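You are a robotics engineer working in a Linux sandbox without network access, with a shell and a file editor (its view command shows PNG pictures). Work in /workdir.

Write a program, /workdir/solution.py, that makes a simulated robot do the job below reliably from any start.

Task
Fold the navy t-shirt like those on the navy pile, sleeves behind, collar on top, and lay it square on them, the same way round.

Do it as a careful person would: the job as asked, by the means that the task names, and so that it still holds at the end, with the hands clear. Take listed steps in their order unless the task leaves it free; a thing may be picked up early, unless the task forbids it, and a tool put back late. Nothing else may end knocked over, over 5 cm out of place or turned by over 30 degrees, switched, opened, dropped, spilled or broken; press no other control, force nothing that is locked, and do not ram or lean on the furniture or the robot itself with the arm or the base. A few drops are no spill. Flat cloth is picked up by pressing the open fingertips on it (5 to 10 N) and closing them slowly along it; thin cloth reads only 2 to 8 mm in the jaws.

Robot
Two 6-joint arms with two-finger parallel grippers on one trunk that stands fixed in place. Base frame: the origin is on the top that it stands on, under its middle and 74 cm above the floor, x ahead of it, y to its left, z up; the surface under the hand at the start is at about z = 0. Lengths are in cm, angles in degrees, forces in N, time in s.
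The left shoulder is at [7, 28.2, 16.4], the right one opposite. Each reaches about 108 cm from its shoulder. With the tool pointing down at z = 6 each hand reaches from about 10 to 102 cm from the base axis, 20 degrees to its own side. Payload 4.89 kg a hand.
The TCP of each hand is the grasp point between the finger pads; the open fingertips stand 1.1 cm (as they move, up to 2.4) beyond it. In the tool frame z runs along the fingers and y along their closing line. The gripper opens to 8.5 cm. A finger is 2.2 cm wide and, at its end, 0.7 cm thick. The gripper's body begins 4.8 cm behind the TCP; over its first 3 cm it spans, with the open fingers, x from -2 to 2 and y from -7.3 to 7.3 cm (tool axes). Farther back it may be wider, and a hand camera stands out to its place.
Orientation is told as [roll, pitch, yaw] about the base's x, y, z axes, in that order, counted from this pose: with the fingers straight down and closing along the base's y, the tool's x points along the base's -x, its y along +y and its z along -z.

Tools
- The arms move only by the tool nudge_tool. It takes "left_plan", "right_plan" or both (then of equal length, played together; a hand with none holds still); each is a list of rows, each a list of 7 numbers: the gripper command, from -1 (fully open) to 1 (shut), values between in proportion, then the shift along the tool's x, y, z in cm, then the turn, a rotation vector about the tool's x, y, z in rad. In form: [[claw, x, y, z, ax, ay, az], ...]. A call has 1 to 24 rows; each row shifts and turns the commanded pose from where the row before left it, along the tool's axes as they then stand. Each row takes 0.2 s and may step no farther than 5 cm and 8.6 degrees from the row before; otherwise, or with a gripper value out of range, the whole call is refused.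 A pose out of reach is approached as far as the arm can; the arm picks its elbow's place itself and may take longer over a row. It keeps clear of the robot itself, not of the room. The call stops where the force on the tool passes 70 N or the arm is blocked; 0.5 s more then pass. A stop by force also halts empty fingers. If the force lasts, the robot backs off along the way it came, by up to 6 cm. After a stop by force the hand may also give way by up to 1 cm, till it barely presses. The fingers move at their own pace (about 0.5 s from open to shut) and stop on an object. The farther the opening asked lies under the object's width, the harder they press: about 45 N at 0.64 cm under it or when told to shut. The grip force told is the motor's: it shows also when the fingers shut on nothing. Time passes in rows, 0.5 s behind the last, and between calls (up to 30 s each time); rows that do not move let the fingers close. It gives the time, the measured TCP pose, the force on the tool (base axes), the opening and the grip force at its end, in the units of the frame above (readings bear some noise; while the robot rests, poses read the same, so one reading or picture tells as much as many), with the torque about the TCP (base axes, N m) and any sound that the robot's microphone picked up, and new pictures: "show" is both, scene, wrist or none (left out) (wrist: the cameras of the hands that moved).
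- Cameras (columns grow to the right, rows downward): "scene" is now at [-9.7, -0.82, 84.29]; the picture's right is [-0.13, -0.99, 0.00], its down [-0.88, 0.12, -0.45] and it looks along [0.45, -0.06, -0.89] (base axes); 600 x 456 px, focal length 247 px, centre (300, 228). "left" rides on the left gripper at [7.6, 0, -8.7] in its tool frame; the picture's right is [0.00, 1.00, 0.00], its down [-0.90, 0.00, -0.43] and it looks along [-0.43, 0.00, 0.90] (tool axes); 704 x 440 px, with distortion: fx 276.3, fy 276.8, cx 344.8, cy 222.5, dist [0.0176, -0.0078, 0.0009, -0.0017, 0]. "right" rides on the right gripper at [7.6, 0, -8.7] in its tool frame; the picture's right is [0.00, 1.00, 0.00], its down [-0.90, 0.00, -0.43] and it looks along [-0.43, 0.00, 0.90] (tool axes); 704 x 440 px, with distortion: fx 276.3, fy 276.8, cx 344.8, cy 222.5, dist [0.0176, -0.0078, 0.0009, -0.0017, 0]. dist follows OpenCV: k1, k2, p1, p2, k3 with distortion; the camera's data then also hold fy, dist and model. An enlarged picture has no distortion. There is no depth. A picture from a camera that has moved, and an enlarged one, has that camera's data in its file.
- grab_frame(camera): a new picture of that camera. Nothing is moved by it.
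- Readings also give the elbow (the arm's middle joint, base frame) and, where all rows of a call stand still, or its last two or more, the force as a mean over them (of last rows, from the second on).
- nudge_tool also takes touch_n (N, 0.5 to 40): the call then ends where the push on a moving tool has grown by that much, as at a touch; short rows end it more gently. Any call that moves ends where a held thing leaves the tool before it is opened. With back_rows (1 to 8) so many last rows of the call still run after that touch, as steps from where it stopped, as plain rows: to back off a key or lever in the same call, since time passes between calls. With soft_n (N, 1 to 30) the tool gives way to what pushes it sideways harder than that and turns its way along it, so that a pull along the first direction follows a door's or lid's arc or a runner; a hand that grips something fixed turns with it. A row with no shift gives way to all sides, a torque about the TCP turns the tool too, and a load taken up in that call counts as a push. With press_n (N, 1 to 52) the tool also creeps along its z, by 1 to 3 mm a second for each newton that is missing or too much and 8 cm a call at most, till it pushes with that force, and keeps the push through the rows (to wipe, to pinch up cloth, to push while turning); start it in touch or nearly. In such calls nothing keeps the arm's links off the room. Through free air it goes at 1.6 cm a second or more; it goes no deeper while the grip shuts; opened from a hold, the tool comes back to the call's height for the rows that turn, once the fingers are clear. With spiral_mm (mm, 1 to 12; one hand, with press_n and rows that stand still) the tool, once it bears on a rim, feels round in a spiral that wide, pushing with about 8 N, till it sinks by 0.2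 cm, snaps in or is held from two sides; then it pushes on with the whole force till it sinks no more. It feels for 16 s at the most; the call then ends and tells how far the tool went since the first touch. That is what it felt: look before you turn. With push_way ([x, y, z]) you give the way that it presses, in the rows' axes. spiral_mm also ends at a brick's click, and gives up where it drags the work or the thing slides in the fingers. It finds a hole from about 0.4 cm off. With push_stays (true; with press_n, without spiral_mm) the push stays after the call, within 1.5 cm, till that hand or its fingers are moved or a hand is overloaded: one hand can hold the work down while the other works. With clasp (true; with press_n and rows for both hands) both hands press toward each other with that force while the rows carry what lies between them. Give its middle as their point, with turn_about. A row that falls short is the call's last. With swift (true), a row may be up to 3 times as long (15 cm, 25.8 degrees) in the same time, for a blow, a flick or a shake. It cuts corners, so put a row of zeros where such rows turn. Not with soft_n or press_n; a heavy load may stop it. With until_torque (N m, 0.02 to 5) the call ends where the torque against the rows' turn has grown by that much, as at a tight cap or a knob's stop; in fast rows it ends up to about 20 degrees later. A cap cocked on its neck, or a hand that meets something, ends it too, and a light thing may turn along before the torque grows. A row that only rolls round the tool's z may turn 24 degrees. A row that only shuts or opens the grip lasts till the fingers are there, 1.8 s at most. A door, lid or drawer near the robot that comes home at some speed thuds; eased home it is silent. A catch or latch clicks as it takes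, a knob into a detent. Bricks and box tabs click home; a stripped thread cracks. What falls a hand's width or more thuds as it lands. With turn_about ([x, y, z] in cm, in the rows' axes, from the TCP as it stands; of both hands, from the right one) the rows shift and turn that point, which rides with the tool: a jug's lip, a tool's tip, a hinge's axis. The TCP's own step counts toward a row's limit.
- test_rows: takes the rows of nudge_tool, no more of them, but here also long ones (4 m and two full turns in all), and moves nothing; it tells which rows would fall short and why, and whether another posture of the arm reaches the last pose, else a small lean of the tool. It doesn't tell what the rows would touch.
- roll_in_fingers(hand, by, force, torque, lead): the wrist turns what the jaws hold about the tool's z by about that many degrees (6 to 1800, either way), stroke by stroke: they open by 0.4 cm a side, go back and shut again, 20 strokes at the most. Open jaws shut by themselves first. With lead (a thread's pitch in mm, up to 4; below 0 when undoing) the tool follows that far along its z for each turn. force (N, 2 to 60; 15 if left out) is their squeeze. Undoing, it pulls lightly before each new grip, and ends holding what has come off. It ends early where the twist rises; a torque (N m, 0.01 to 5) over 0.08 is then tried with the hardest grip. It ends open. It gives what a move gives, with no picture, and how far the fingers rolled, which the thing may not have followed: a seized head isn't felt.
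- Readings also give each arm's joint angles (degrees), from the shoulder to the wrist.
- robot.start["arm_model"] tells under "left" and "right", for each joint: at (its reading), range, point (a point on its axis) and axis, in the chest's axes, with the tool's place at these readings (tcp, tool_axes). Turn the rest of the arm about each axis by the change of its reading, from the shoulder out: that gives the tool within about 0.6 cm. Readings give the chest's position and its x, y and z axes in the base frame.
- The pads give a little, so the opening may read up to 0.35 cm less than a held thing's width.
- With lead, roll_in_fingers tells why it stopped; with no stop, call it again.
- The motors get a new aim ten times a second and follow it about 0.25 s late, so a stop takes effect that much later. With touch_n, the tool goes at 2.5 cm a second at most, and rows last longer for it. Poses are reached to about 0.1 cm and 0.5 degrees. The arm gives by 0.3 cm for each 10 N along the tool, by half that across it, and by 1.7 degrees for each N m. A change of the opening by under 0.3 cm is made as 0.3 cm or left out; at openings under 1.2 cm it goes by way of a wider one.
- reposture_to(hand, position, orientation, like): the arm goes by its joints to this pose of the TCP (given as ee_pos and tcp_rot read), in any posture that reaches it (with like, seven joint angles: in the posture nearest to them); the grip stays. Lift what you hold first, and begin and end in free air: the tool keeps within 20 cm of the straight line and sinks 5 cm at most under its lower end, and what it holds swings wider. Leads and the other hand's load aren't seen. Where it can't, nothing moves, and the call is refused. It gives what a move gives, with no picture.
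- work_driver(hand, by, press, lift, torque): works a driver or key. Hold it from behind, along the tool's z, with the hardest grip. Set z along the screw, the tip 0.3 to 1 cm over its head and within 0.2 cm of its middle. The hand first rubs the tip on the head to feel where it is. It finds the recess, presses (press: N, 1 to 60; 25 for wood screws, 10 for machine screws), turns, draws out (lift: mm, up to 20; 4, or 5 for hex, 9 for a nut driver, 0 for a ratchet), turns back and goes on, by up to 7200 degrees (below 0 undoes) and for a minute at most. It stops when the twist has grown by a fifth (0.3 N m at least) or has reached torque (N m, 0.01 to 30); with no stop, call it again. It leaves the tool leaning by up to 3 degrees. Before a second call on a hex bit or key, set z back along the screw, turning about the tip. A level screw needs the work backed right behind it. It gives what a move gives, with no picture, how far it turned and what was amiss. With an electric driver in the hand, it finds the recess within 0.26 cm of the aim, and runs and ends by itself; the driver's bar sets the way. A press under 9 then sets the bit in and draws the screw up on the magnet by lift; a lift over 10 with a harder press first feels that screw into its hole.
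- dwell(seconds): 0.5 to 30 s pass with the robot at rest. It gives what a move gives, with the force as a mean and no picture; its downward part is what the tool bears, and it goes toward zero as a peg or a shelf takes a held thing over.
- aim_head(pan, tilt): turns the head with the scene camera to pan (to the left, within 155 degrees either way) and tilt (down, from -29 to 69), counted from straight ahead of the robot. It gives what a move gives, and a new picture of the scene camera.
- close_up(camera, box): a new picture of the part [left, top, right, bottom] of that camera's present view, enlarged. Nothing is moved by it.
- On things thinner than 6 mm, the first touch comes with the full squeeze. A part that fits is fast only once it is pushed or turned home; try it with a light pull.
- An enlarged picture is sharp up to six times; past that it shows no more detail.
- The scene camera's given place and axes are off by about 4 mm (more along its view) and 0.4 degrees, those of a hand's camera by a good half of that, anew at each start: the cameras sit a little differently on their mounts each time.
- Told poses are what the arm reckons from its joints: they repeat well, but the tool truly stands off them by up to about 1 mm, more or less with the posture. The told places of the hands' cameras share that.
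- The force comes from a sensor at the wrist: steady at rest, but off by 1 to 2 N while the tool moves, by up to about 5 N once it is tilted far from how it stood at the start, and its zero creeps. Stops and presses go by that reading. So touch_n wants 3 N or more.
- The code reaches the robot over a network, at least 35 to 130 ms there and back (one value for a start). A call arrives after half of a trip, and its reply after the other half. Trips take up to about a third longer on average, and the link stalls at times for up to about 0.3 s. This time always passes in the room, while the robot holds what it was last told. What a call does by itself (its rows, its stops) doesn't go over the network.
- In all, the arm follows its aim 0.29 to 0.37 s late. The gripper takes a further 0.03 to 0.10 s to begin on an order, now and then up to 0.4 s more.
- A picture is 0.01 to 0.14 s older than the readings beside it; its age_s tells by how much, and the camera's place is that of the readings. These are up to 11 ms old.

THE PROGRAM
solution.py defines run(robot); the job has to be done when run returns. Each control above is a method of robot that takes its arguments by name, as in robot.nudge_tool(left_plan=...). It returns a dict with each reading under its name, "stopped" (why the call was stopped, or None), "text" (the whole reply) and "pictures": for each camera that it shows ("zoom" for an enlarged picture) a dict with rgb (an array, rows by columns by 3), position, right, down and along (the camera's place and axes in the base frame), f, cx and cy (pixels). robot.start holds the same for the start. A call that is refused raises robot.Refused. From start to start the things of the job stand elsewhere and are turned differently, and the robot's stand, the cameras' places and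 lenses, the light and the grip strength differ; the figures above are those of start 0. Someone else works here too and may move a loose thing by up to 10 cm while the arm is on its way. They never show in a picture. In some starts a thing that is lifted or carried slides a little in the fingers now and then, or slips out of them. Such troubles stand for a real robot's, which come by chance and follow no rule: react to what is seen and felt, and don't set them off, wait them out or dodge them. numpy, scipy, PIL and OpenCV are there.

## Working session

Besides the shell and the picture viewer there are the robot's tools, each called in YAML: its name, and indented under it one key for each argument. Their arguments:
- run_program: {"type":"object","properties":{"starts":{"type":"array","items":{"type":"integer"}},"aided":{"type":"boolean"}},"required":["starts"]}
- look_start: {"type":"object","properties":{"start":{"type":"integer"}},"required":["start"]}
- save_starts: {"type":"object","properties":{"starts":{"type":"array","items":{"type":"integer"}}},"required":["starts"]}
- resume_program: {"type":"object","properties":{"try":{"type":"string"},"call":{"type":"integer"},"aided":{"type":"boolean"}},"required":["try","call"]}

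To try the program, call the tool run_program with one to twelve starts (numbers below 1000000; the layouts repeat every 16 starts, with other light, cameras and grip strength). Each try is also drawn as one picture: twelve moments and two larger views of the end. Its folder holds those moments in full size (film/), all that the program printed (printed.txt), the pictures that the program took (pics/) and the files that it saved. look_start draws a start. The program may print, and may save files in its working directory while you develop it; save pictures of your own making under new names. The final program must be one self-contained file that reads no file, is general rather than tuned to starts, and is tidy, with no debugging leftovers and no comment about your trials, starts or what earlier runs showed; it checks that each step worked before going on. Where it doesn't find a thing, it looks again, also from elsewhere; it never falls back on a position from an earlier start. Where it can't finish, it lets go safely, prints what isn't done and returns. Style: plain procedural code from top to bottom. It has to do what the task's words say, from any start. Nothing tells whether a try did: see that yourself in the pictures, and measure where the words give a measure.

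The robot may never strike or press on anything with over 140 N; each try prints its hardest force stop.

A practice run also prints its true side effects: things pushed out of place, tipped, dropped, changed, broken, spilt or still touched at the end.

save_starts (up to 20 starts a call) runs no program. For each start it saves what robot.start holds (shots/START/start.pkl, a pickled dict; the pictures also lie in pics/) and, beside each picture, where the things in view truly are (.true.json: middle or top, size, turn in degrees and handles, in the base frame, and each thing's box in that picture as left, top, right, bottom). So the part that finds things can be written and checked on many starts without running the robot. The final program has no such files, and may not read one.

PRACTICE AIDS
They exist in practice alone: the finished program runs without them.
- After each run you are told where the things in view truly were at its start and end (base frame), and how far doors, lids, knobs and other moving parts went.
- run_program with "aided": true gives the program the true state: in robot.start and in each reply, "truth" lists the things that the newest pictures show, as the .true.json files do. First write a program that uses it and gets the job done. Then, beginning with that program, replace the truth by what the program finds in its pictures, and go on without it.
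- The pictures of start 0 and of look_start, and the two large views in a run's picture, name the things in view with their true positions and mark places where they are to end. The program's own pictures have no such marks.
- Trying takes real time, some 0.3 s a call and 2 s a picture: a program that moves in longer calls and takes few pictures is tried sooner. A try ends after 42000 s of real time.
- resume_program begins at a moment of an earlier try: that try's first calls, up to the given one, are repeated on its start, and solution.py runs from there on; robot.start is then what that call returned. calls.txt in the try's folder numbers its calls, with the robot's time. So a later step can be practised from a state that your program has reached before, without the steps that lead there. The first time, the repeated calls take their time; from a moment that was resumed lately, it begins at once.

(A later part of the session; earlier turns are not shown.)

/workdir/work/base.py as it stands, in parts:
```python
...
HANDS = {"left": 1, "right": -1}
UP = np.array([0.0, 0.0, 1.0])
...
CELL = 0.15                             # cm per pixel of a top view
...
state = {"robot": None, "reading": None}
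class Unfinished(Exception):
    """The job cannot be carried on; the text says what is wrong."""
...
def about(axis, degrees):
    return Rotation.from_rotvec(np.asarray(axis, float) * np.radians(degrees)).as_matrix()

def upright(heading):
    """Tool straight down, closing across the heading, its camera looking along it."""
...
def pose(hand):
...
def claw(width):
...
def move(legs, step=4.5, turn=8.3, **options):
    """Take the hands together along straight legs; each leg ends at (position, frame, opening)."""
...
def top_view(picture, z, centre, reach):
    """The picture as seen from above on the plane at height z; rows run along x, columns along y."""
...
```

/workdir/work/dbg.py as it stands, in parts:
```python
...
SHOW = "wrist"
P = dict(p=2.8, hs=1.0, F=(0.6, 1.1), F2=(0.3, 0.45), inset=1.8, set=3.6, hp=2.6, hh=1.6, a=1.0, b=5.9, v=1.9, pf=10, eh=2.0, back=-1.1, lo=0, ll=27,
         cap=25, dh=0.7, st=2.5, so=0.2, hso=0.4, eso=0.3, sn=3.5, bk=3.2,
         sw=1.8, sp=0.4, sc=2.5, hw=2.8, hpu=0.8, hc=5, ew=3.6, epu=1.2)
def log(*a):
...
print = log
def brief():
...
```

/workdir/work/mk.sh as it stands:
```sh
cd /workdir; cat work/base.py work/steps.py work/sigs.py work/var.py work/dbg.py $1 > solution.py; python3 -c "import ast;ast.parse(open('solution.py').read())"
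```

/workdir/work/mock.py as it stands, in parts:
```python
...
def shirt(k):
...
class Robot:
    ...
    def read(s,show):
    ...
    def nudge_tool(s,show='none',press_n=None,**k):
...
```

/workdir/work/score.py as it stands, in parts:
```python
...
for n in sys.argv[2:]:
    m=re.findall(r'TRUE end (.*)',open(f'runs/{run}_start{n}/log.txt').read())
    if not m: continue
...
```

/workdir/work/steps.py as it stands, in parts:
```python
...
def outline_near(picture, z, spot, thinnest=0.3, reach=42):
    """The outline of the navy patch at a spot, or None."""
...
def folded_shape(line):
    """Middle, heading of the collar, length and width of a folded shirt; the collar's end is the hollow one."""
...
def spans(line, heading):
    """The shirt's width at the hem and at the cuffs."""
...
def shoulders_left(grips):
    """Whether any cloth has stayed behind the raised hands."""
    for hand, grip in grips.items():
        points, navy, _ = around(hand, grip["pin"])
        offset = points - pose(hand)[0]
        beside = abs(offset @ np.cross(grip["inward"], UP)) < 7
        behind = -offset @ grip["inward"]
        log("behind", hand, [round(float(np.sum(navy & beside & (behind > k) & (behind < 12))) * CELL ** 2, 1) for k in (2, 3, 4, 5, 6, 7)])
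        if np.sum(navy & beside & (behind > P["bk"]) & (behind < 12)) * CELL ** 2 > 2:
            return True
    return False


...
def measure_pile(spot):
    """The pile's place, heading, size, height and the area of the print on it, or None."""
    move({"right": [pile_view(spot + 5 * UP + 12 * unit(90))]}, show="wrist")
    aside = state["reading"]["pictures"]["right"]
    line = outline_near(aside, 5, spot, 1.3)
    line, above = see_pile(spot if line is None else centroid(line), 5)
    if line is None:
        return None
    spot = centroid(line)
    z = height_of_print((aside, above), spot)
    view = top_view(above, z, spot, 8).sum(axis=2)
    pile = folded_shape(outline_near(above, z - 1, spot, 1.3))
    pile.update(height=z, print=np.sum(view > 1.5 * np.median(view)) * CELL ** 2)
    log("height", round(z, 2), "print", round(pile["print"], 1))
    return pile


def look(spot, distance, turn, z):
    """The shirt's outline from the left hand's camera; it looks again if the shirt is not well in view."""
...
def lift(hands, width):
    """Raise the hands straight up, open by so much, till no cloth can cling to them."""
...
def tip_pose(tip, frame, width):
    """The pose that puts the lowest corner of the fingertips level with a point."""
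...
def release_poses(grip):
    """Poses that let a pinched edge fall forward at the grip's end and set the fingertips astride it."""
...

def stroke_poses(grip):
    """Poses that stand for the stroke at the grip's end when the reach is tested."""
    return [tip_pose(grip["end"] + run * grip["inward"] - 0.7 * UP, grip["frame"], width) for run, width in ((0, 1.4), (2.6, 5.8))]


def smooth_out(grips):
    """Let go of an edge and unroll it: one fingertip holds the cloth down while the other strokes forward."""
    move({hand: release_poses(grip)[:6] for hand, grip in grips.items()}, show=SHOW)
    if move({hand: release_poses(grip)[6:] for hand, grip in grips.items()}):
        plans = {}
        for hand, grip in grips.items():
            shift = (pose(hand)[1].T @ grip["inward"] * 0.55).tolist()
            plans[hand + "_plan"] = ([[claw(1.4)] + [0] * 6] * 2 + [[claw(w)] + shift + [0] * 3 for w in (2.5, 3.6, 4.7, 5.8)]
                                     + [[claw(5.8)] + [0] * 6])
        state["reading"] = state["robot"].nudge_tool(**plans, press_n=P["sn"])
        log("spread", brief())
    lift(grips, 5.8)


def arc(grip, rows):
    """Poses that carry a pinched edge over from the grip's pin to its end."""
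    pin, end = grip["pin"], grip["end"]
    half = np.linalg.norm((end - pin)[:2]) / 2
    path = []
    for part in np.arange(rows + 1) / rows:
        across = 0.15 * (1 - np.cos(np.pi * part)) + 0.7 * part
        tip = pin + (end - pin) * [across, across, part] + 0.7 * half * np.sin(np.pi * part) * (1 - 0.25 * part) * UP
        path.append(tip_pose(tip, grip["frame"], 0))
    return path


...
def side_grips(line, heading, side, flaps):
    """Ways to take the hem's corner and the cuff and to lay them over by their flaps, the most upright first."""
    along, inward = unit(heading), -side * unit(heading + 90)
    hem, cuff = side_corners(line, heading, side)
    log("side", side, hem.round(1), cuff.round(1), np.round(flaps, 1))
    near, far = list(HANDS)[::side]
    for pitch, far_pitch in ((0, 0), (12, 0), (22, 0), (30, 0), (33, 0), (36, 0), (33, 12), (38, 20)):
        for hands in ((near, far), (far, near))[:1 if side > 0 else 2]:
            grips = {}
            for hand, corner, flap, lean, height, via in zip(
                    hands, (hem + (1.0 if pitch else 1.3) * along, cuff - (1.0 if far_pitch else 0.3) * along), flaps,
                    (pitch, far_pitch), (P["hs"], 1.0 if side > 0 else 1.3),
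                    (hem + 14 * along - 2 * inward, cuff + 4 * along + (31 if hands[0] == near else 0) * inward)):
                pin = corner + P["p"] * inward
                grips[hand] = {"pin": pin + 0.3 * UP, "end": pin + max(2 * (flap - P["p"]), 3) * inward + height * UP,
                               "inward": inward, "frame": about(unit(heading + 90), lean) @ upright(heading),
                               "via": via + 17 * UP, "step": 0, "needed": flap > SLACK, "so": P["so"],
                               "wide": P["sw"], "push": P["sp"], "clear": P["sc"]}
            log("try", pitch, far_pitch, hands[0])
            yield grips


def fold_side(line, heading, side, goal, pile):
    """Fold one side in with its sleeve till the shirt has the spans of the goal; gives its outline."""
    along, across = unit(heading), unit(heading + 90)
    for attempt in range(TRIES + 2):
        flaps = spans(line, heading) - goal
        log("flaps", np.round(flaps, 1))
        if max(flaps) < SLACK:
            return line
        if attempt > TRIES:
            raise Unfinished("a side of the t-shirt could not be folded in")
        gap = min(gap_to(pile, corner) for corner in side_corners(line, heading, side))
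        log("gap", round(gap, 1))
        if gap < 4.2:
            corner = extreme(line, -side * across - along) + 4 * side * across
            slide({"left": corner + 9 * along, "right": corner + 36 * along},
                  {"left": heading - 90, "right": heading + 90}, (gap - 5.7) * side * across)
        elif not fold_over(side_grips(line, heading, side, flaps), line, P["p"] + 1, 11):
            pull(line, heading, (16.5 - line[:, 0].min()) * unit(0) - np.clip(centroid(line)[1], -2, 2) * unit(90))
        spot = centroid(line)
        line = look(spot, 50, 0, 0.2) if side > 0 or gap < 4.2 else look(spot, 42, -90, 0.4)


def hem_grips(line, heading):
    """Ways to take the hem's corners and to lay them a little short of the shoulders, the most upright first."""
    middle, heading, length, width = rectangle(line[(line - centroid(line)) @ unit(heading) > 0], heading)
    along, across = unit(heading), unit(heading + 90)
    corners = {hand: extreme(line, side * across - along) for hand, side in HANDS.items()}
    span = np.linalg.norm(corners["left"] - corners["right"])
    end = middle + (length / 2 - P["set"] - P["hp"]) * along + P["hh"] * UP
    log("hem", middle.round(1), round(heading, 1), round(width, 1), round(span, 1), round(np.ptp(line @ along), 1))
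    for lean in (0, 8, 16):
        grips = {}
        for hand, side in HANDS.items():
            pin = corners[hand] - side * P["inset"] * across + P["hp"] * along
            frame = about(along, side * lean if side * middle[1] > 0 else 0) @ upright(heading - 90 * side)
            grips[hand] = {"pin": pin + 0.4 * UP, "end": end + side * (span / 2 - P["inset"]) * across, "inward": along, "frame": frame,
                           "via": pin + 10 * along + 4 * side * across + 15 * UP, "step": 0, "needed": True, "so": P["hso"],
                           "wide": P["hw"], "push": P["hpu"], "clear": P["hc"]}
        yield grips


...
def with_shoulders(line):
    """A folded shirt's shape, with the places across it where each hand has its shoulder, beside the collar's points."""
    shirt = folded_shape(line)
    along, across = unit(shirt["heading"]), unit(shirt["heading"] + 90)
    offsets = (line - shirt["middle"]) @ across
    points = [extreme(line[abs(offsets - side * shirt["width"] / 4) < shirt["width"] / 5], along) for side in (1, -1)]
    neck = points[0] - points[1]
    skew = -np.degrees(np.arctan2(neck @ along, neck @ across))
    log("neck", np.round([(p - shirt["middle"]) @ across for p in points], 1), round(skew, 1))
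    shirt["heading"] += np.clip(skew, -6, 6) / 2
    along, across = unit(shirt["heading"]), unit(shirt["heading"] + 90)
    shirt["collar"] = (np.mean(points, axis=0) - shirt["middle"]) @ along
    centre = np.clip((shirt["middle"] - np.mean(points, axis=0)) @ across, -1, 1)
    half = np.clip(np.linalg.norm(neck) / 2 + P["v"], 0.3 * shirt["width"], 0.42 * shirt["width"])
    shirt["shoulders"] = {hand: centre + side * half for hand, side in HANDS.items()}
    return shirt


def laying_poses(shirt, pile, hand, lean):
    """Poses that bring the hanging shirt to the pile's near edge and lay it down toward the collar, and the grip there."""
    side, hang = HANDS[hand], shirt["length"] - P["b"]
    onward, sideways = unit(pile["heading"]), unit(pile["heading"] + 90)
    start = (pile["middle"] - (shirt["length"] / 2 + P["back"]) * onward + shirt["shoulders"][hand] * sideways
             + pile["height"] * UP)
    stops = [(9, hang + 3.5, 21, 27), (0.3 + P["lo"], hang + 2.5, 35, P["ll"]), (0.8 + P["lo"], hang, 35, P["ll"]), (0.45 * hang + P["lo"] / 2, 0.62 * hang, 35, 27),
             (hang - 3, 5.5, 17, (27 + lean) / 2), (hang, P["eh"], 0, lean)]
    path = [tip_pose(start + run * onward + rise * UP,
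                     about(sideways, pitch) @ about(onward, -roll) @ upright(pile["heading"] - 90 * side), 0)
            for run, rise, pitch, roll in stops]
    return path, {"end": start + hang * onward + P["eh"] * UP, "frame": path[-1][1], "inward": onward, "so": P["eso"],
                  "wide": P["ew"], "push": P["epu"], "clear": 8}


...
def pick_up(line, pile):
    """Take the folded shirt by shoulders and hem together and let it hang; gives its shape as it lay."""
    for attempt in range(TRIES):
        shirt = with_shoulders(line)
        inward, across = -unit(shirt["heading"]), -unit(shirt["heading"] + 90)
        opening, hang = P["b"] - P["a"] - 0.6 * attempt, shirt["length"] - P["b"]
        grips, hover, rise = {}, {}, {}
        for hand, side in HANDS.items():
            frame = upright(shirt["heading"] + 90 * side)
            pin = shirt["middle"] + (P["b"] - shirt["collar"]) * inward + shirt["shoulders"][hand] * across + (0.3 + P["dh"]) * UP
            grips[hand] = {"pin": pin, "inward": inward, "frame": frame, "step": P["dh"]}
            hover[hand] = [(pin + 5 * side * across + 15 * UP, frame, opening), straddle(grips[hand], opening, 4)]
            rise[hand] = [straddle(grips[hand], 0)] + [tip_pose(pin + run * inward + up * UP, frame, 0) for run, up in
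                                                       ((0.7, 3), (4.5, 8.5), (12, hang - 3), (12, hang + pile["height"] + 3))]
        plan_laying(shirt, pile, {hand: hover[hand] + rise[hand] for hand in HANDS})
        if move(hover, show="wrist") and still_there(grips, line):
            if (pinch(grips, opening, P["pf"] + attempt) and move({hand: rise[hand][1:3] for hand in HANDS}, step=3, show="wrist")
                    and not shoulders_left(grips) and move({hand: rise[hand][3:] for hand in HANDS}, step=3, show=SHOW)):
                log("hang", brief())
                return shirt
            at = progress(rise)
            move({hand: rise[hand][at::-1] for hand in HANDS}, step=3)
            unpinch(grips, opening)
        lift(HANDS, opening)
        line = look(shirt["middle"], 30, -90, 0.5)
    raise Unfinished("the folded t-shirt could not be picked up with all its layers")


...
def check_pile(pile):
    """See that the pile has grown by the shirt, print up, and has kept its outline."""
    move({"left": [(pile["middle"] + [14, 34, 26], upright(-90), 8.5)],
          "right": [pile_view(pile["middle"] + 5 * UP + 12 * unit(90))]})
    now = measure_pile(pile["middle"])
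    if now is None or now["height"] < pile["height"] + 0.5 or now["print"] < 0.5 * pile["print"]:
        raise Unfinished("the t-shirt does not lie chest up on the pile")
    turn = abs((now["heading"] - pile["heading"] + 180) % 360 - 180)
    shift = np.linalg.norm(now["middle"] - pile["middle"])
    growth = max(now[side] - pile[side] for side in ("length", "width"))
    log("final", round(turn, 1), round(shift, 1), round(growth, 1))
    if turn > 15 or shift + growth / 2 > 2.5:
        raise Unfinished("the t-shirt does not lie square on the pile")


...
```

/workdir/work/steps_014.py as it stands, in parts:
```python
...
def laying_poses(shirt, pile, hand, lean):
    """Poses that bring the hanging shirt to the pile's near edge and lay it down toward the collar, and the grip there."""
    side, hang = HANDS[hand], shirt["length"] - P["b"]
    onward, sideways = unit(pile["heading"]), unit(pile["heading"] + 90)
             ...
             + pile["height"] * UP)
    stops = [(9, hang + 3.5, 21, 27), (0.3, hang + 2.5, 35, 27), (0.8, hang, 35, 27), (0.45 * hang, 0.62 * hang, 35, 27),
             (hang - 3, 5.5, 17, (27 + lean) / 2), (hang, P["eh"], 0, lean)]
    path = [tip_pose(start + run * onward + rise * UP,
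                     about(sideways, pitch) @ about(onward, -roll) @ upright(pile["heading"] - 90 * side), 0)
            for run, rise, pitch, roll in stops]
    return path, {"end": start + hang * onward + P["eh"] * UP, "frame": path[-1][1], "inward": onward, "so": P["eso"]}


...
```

View /workdir/work/v.png

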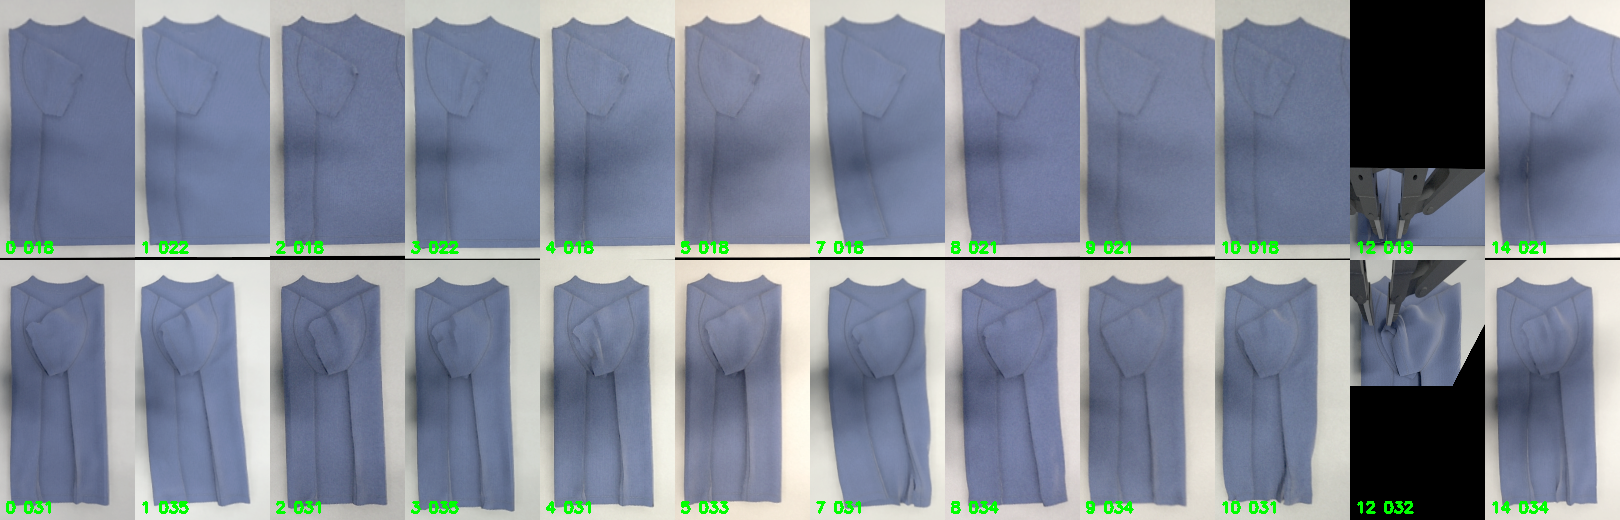

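```bash
cd /workdir && cat > work/fl.py <<'EOF'
"fl.py run starts: side-fold errors, leans and pinch widths"
import sys,re,ast
run=sys.argv[1]
for n in sys.argv[2:]:
    L=open(f'runs/{run}_start{n}/log.txt').read(); L=L[:L.find('TRUE strip')+900]
    out=[]; last=''
    for l in L.split('\n'):
        if l.startswith('TRUE strip'):
            t=ast.literal_eval(l[11:]); out.append(f"top {t['top_z']} hemz {t['own_corners'][0][2]},{t['own_corners'][1][2]}"); break
        if l.startswith('flaps'): out.append(l[6:])
        if l.startswith('try'): last=l[4:].replace(' 0 ',' ')[:4]
        if l.startswith('pinch'): out.append(last+' '+l.split()[2][2:])
        if l.startswith('over'): out.append(l.split()[2][2:])
        if l.startswith('spread'): out.append(l.split()[3])
    print(n,' '.join(out))
EOF
python3 work/fl.py 016 0 3 4 5 7 8 9 10 12 13 14 15; python3 work/fl.py 019 0 1 2 3 4 5 7 8 9 10 12 14; f=""; for n in 0 7 10 14 1 5; do f="$f $(ls runs/019_start$n/pics/*_left.png | sed -n 4p)"; done;  for n in 0 7 10 14 1 5; do f="$f $(ls runs/019_start$n/pics/*_right.png | tail -n 13 | head -1)"; done; python3 work/crop.py 6 200,120,500,400 0.85 $f
```

```text
0 [ 6.5 15.2] 0 le 0.32,0.23 0.37,0.23 z=2.78,2.73 [-0.4 -1. ] [ 7.  15.9] 0 ri 0.28,0.37 0.28,0.37 z=2.77,2.79 [-0.3 -1.5] top 2.9 hemz 1.3,1.4
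3 [ 6.7 15.4] 33 l 0.35,0.27 0.35,0.24 z=2.79,2.61 [-0.9 -0.9] [ 6.7 16.3] 0 ri 0.24,0.35 0.24,0.35 z=2.82,2.76 [ 0.3 -0.6] top 2.4 hemz 1.7,1.6
4 [ 6.6 15.3] 12 l 0.35,0.24 0.35,0.24 z=2.83,2.77 [-0.6 -0.6] [ 6.9 16.4] 0 ri 0.41,0.41 0.41,0.41 z=2.95,2.99 [ 0.  -1.2] top 2.3 hemz 1.8,1.8
5 [ 6.6 15.1] 0 le 0.36,0.28 0.36,0.28 z=2.71,2.61 [-0.3 -0.6] [ 7.2 16.2] 12 r 0.31,0.31 0.36,0.31 z=2.92,2.58 [-2.  -1.2] top 2.1 hemz 1.1,1.5
7 [ 6.7 15.5] 0 le 0.45,0.28 0.45,0.28 z=2.72,2.67 [-0.9 -1.7] [ 6.6 15.6] 0 ri 0.24,0.35 0.24,0.32 z=2.72,2.66 [-1.2 -0.3] top 2.0 hemz 1.3,1.3
8 [ 6.6 15.3] 30 l 0.29,0.29 0.29,0.29 z=2.75,2.54 [-0.9 -1.3] [ 6.6 15.8] 0 ri 0.24,0.4 0.24,0.4 z=2.96,2.65 [ 0.2 -0. ] top 2.3 hemz 1.7,1.2
9 [ 6.5 15.3] 33 l 0.28,0.2 0.24,0.2 z=2.84,2.54 [-1.2 -0.6] [ 6.2 16.4] 0 ri 0.32,0.36 0.32,0.36 z=2.96,2.7 [-1.7 -0.7] top 2.7 hemz 2.0,1.4
10 [ 6.5 15. ] 0 le 0.35,0.27 0.35,0.27 z=2.73,2.75 [-0.7 -1.1] [ 6.7 15.7] 0 ri 0.41,0.41 0.43,0.41 z=2.96,2.91 [-1.6 -1.7] top 2.5 hemz 1.6,1.5
12 [ 6.6 15.2] 12 l 0.35,0.24 0.35,0.24 z=2.62,2.66 [-0.1 -0.8] [ 7.4 16.2] 0 ri 0.24,0.4 0.24,0.35 z=2.94,2.81 [-0.3 -0.4] top 2.1 hemz 1.6,1.7
13 [ 6.4 15.2] 0 le 0.37,0.2 0.37,0.2 z=2.67,2.59 [-0.5 -1. ] [ 6.8 16. ] 0 ri 0.2,0.37 0.2,0.37 z=2.76,2.69 [-0.8 -0.3] top 2.1 hemz 1.4,1.5
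14 [ 6.5 15.2] 30 l 0.31,0.25 0.31,0.25 z=2.6,2.54 [-0.4 -1.1] [ 7.  15.8] [ 7.3 16.2] 0 ri 0.28,0.37 0.28,0.37 z=2.93,2.63 [-0.5 -1. ] top 2.5 hemz 1.5,1.4
15 [ 6.5 15.2] 30 l 0.41,0.29 0.41,0.29 z=2.79,2.58 [ 0.2 -1.2] [ 7.5 15.7] 0 ri 0.32,0.41 0.32,0.41 z=2.73,2.58 [-0.6 -0.6] top 2.2 hemz 1.7,1.7
0 [ 6.5 15.2] 0 le 0.23,0.23 0.23,0.23 z=2.72,2.73 [ 0.1 -1.1] [ 7.5 15.8] 0 ri 0.28,0.37 0.28,0.37 z=2.9,2.72 [-0.3 -1.1] top 2.2 hemz 1.6,1.3
1 [ 6.5 15.3] 33 l 0.27,0.24 0.27,0.24 z=3.15,2.62 [-0.8 -0.8] [ 6.6 16.2] 0 ri 0.24,0.37 0.24,0.37 z=2.84,2.72 [-0.5 -1.1] top 2.5 hemz 1.9,0.8
2 [ 6.5 15.3] 0 le 0.36,0.29 0.36,0.29 z=2.82,2.62 [-0.5 -1.4] [ 7.  15.6] 0 ri 0.24,0.36 0.24,0.36 z=2.77,2.67 [-0.1 -0.1] top 2.5 hemz 1.7,1.5
3 [ 6.8 15.5] 33 l 0.43,0.24 0.43,0.24 z=2.9,2.52 [-0.6 -0.5] [ 7.1 16.7] 0 ri 0.24,0.43 0.24,0.43 z=2.88,2.65 [-0.6 -0.8] top 2.4 hemz 1.7,1.6
4 [ 6.6 15.3] 12 l 0.35,0.27 0.35,0.32 z=2.79,2.72 [-0.6 -1. ] [ 7. 16.] 0 ri 0.27,0.41 0.27,0.41 z=2.93,2.85 [ 0.2 -0.6] top 2.6 hemz 1.6,1.6
5 [ 6.5 15.1] 0 le 0.31,0.28 0.31,0.31 z=2.75,2.59 [-0.3 -1.3] [ 7.1 15.6] 12 r 0.31,0.31 0.36,0.31 z=2.94,2.59 [-0.4 -0.9] top 2.1 hemz 1.1,1.6
7 [ 6.7 15.4] 0 le 0.35,0.28 0.38,0.24 z=2.67,2.68 [-3.2 -1.3] [ 4.3 15.9] 0 ri 0.24,0.24 0.24,0.24 z=2.87,2.59 [-2.7 -0.4] top 2.5 hemz 1.4,1.6
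8 [ 6.5 15.2] 30 l 0.29,0.32 0.29,0.32 z=2.73,2.58 [-1.9 -1.4] [ 5.5 15.6] 0 ri 0.32,0.4 0.32,0.4 z=2.84,2.73 [ 0.2 -0.7] top 2.1 hemz 1.9,1.5
9 [ 6.4 15.1] 33 l 0.36,0.28 0.32,0.24 z=2.69,2.59 [-0.7 -0.8] [ 6.7 16.1] 0 ri 0.32,0.32 0.36,0.32 z=2.92,2.75 [-0.8 -1.1] top 2.0 hemz 1.2,1.3
10 [ 6.4 15. ] 0 le 0.32,0.24 0.32,0.24 z=2.81,2.83 [-1.4 -0.5] [ 6.  16.2] 0 ri 0.35,0.35 0.35,0.35 z=2.95,2.81 [-3.  -1.6] top 2.8 hemz 1.1,1.2
12 [ 6.6 15.2] 12 l 0.24,0.29 0.24,0.29 z=2.62,2.68 [ 0.1 -0.9] [ 7.6 16. ] 0 ri 0.24,0.35 0.24,0.35 z=2.93,2.96 [-0.2 -0.6] top 2.4 hemz 1.7,1.3
14 [ 6.4 15. ] 30 l 0.37,0.4 0.37,0.4 z=2.58,2.59 [-1.  -1.2] [ 6.3 15.6] 0 ri 0.25,0.4 0.25,0.4 z=3.05,2.67 [-0.9 -0.7] top 2.4 hemz 1.5,1.4
```

View /workdir/work/v.png

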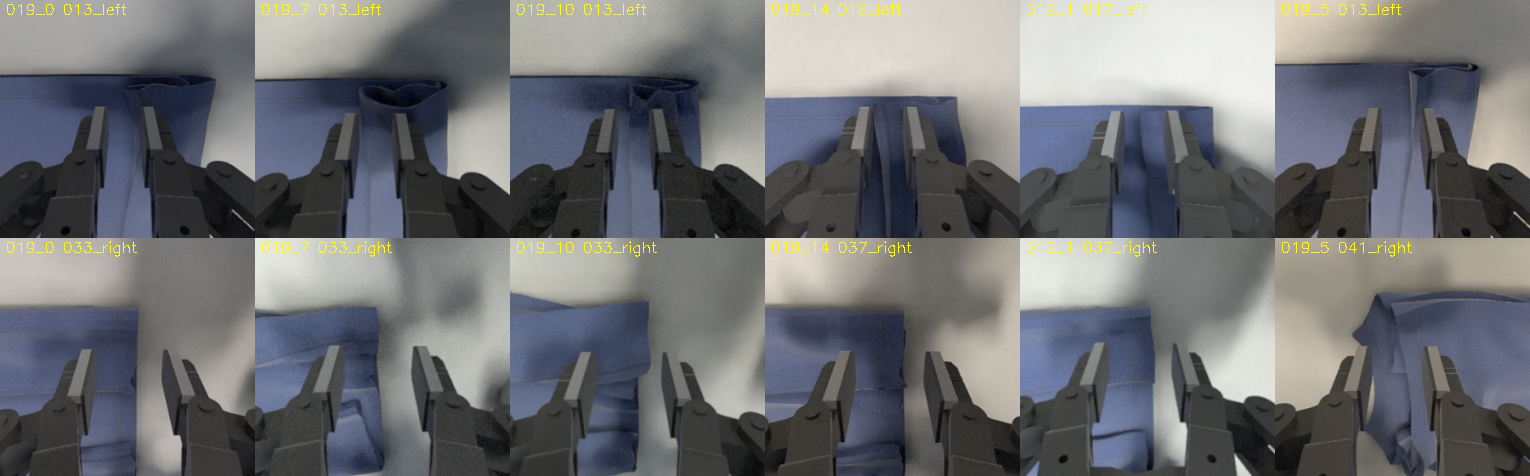

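```bash
cd /workdir && cp work/steps.py work/steps_019.py && python3 - <<'EOF'
s=open('work/steps.py').read()
def rep(a,b,n=1):
    global s
    assert s.count(a)>=1,a
    s=s.replace(a,b)
# stroke length per grip
old=s[s.index('def stroke_poses(grip):'):s.index('def arc(grip, rows):')]
rep(old,'''def stroke_poses(grip):
    """Poses that stand for the stroke at the grip's end when the reach is tested."""
    return [tip_pose(grip["end"] + (grip["so"] + (width - 1.4) / 2) * grip["inward"] - 0.7 * UP, grip["frame"], width)
            for width in (1.4, grip["spread"])]


def smooth_out(grips):
    """Let go of an edge and unroll it: one fingertip holds the cloth down while the other strokes forward."""
    spread = max(grip["spread"] for grip in grips.values())
    widths = np.linspace(1.4, spread, int(spread) + 0)
    move({hand: release_poses(grip)[:6] for hand, grip in grips.items()}, show=SHOW)
    if move({hand: release_poses(grip)[6:] for hand, grip in grips.items()}):
        plans = {}
        for hand, grip in grips.items():
            shift = (pose(hand)[1].T @ grip["inward"] * (widths[1] - widths[0]) / 2).tolist()
            plans[hand + "_plan"] = ([[claw(1.4)] + [0] * 6] * 2 + [[claw(w)] + shift + [0] * 3 for w in widths[1:]]
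                                     + [[claw(spread)] + [0] * 6])
        state["reading"] = state["robot"].nudge_tool(**plans, press_n=P["sn"])
        log("spread", brief())
    lift(grips, spread)


''')
rep('"clear": P["sc"]}','"clear": P["sc"], "spread": 5.8}')
rep('"clear": P["hc"]}','"clear": P["hc"], "spread": 5.8}')
rep('"clear": 8}','"clear": 8, "spread": P["es"]}')
rep('* CELL ** 2 > 2:\n            return True','* CELL ** 2 > 1.5:\n            return True')
rep('P["b"] - P["a"] - 0.6 * attempt,','P["b"] - P["a"] + (0, 0.5, -0.5)[attempt],')
# laying: centred on the collar, sideways correction for the leaning hands
rep('''    shirt["shoulders"] = {hand: centre + side * half for hand, side in HANDS.items()}''',
    '''    shirt["shoulders"] = {hand: centre + side * half for hand, side in HANDS.items()}
    shirt["centre"] = centre''')
rep('''shirt["shoulders"][hand] * sideways
''','''(shirt["shoulders"][hand] - P["cc"] * shirt["centre"]) * sideways
''')
old=s[s.index('    stops = [(9, hang + 3.5'):s.index('    return path, {"end": start')]
rep(old,'''    stops = [(9, hang + 3.5, 21, 27), (0.3, hang + 2.5, 35, 27), (0.8, hang, 35, 27), (0.45 * hang, 0.62 * hang, 35, 27),
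             (hang - 3, 5.5, 17, (27 + lean) / 2), (hang, P["eh"], 0, lean)]
    path = [tip_pose(start + run * onward + rise * UP + P["sv"] * (1 - run / hang) * sideways,
                     about(sideways, pitch) @ about(onward, -roll) @ upright(pile["heading"] - 90 * side), 0)
            for run, rise, pitch, roll in stops]
''')
# print position
old=s[s.index('    view = top_view(above, z, spot, 8)'):s.index('    return pile\n\n\ndef look')]
rep(old,'''    pile = folded_shape(outline_near(above, z - 1, spot, 1.3))
    light = top_view(above, z, spot, 7).sum(axis=2)
    printed = np.argwhere(light > 1.5 * np.median(light)) * CELL + spot[:2] - 7
    pile.update(height=z, print=len(printed) * CELL ** 2, emblem=printed.mean(axis=0) - pile["middle"][:2] if len(printed) else np.zeros(2))
    log("height", round(z, 2), "print", round(pile["print"], 1), pile["emblem"].round(1))
''')
rep('''    turn = abs((now["heading"] - pile["heading"] + 180) % 360 - 180)
''','''    if now["emblem"] @ pile["emblem"] < 0:
        raise Unfinished("the t-shirt does not lie the same way round as the pile")
    turn = abs((now["heading"] - pile["heading"] + 90) % 180 - 90)
''')
rep('''        flaps = spans(line, heading) - goal
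''','''        flaps = spans(line, heading) - goal
''')
rep('pin + max(2 * (flap - P["p"]), 3) * inward','pin + 2 * (max(flap, P["mf"]) - P["p"]) * inward')
open('work/steps.py','w').write(s)
d=open('work/dbg.py').read()
import re
d=d[:d.index('P = dict')]+'''P = dict(p=2.8, hs=1.0, F=(0.6, 1.1), F2=(0.6, 0.9), mf=6.0, inset=1.8, set=4.0, hp=2.6, hh=1.6, a=1.6, b=6.8, v=1.8, pf=10, eh=2.0, back=-0.1,
         cap=25, dh=0.7, st=2.5, so=0.2, hso=0.4, eso=0.3, es=5.8, sn=3.5, bk=5, cc=0.7, sv=0.9,
         sw=2.2, sp=1.1, sc=5, hw=2.8, hpu=1.0, hc=5, ew=3.6, epu=1.2)
'''+d[d.index('def log'):]
open('work/dbg.py','w').write(d)
EOF
cat > work/var.py <<'EOF'
LONG = dict(eso=-1.2, es=7.8)
VARIANTS = {
 0: dict(LONG),
 1: dict(set=4.5, b=7.2),
 4: dict(LONG, set=4.5, b=7.2),
 5: dict(),
 6: dict(LONG),
 7: dict(),
 8: dict(LONG, sp=1.6),
 10: dict(sp=1.6),
 11: dict(LONG, set=4.5, b=7.2, a=2.0),
 13: dict(set=4.5, b=7.0, a=2.0, so=-0.4),
 14: dict(LONG, so=-0.4),
 15: dict(so=-0.4, sp=1.6),
}
EOF
sh work/mk.sh && python3 work/mock.py 900 | tail -3
```

```text
height 5.0 print 8.5 [-3.1 -0.1]
Not done: the t-shirt does not lie chest up on the pile
```

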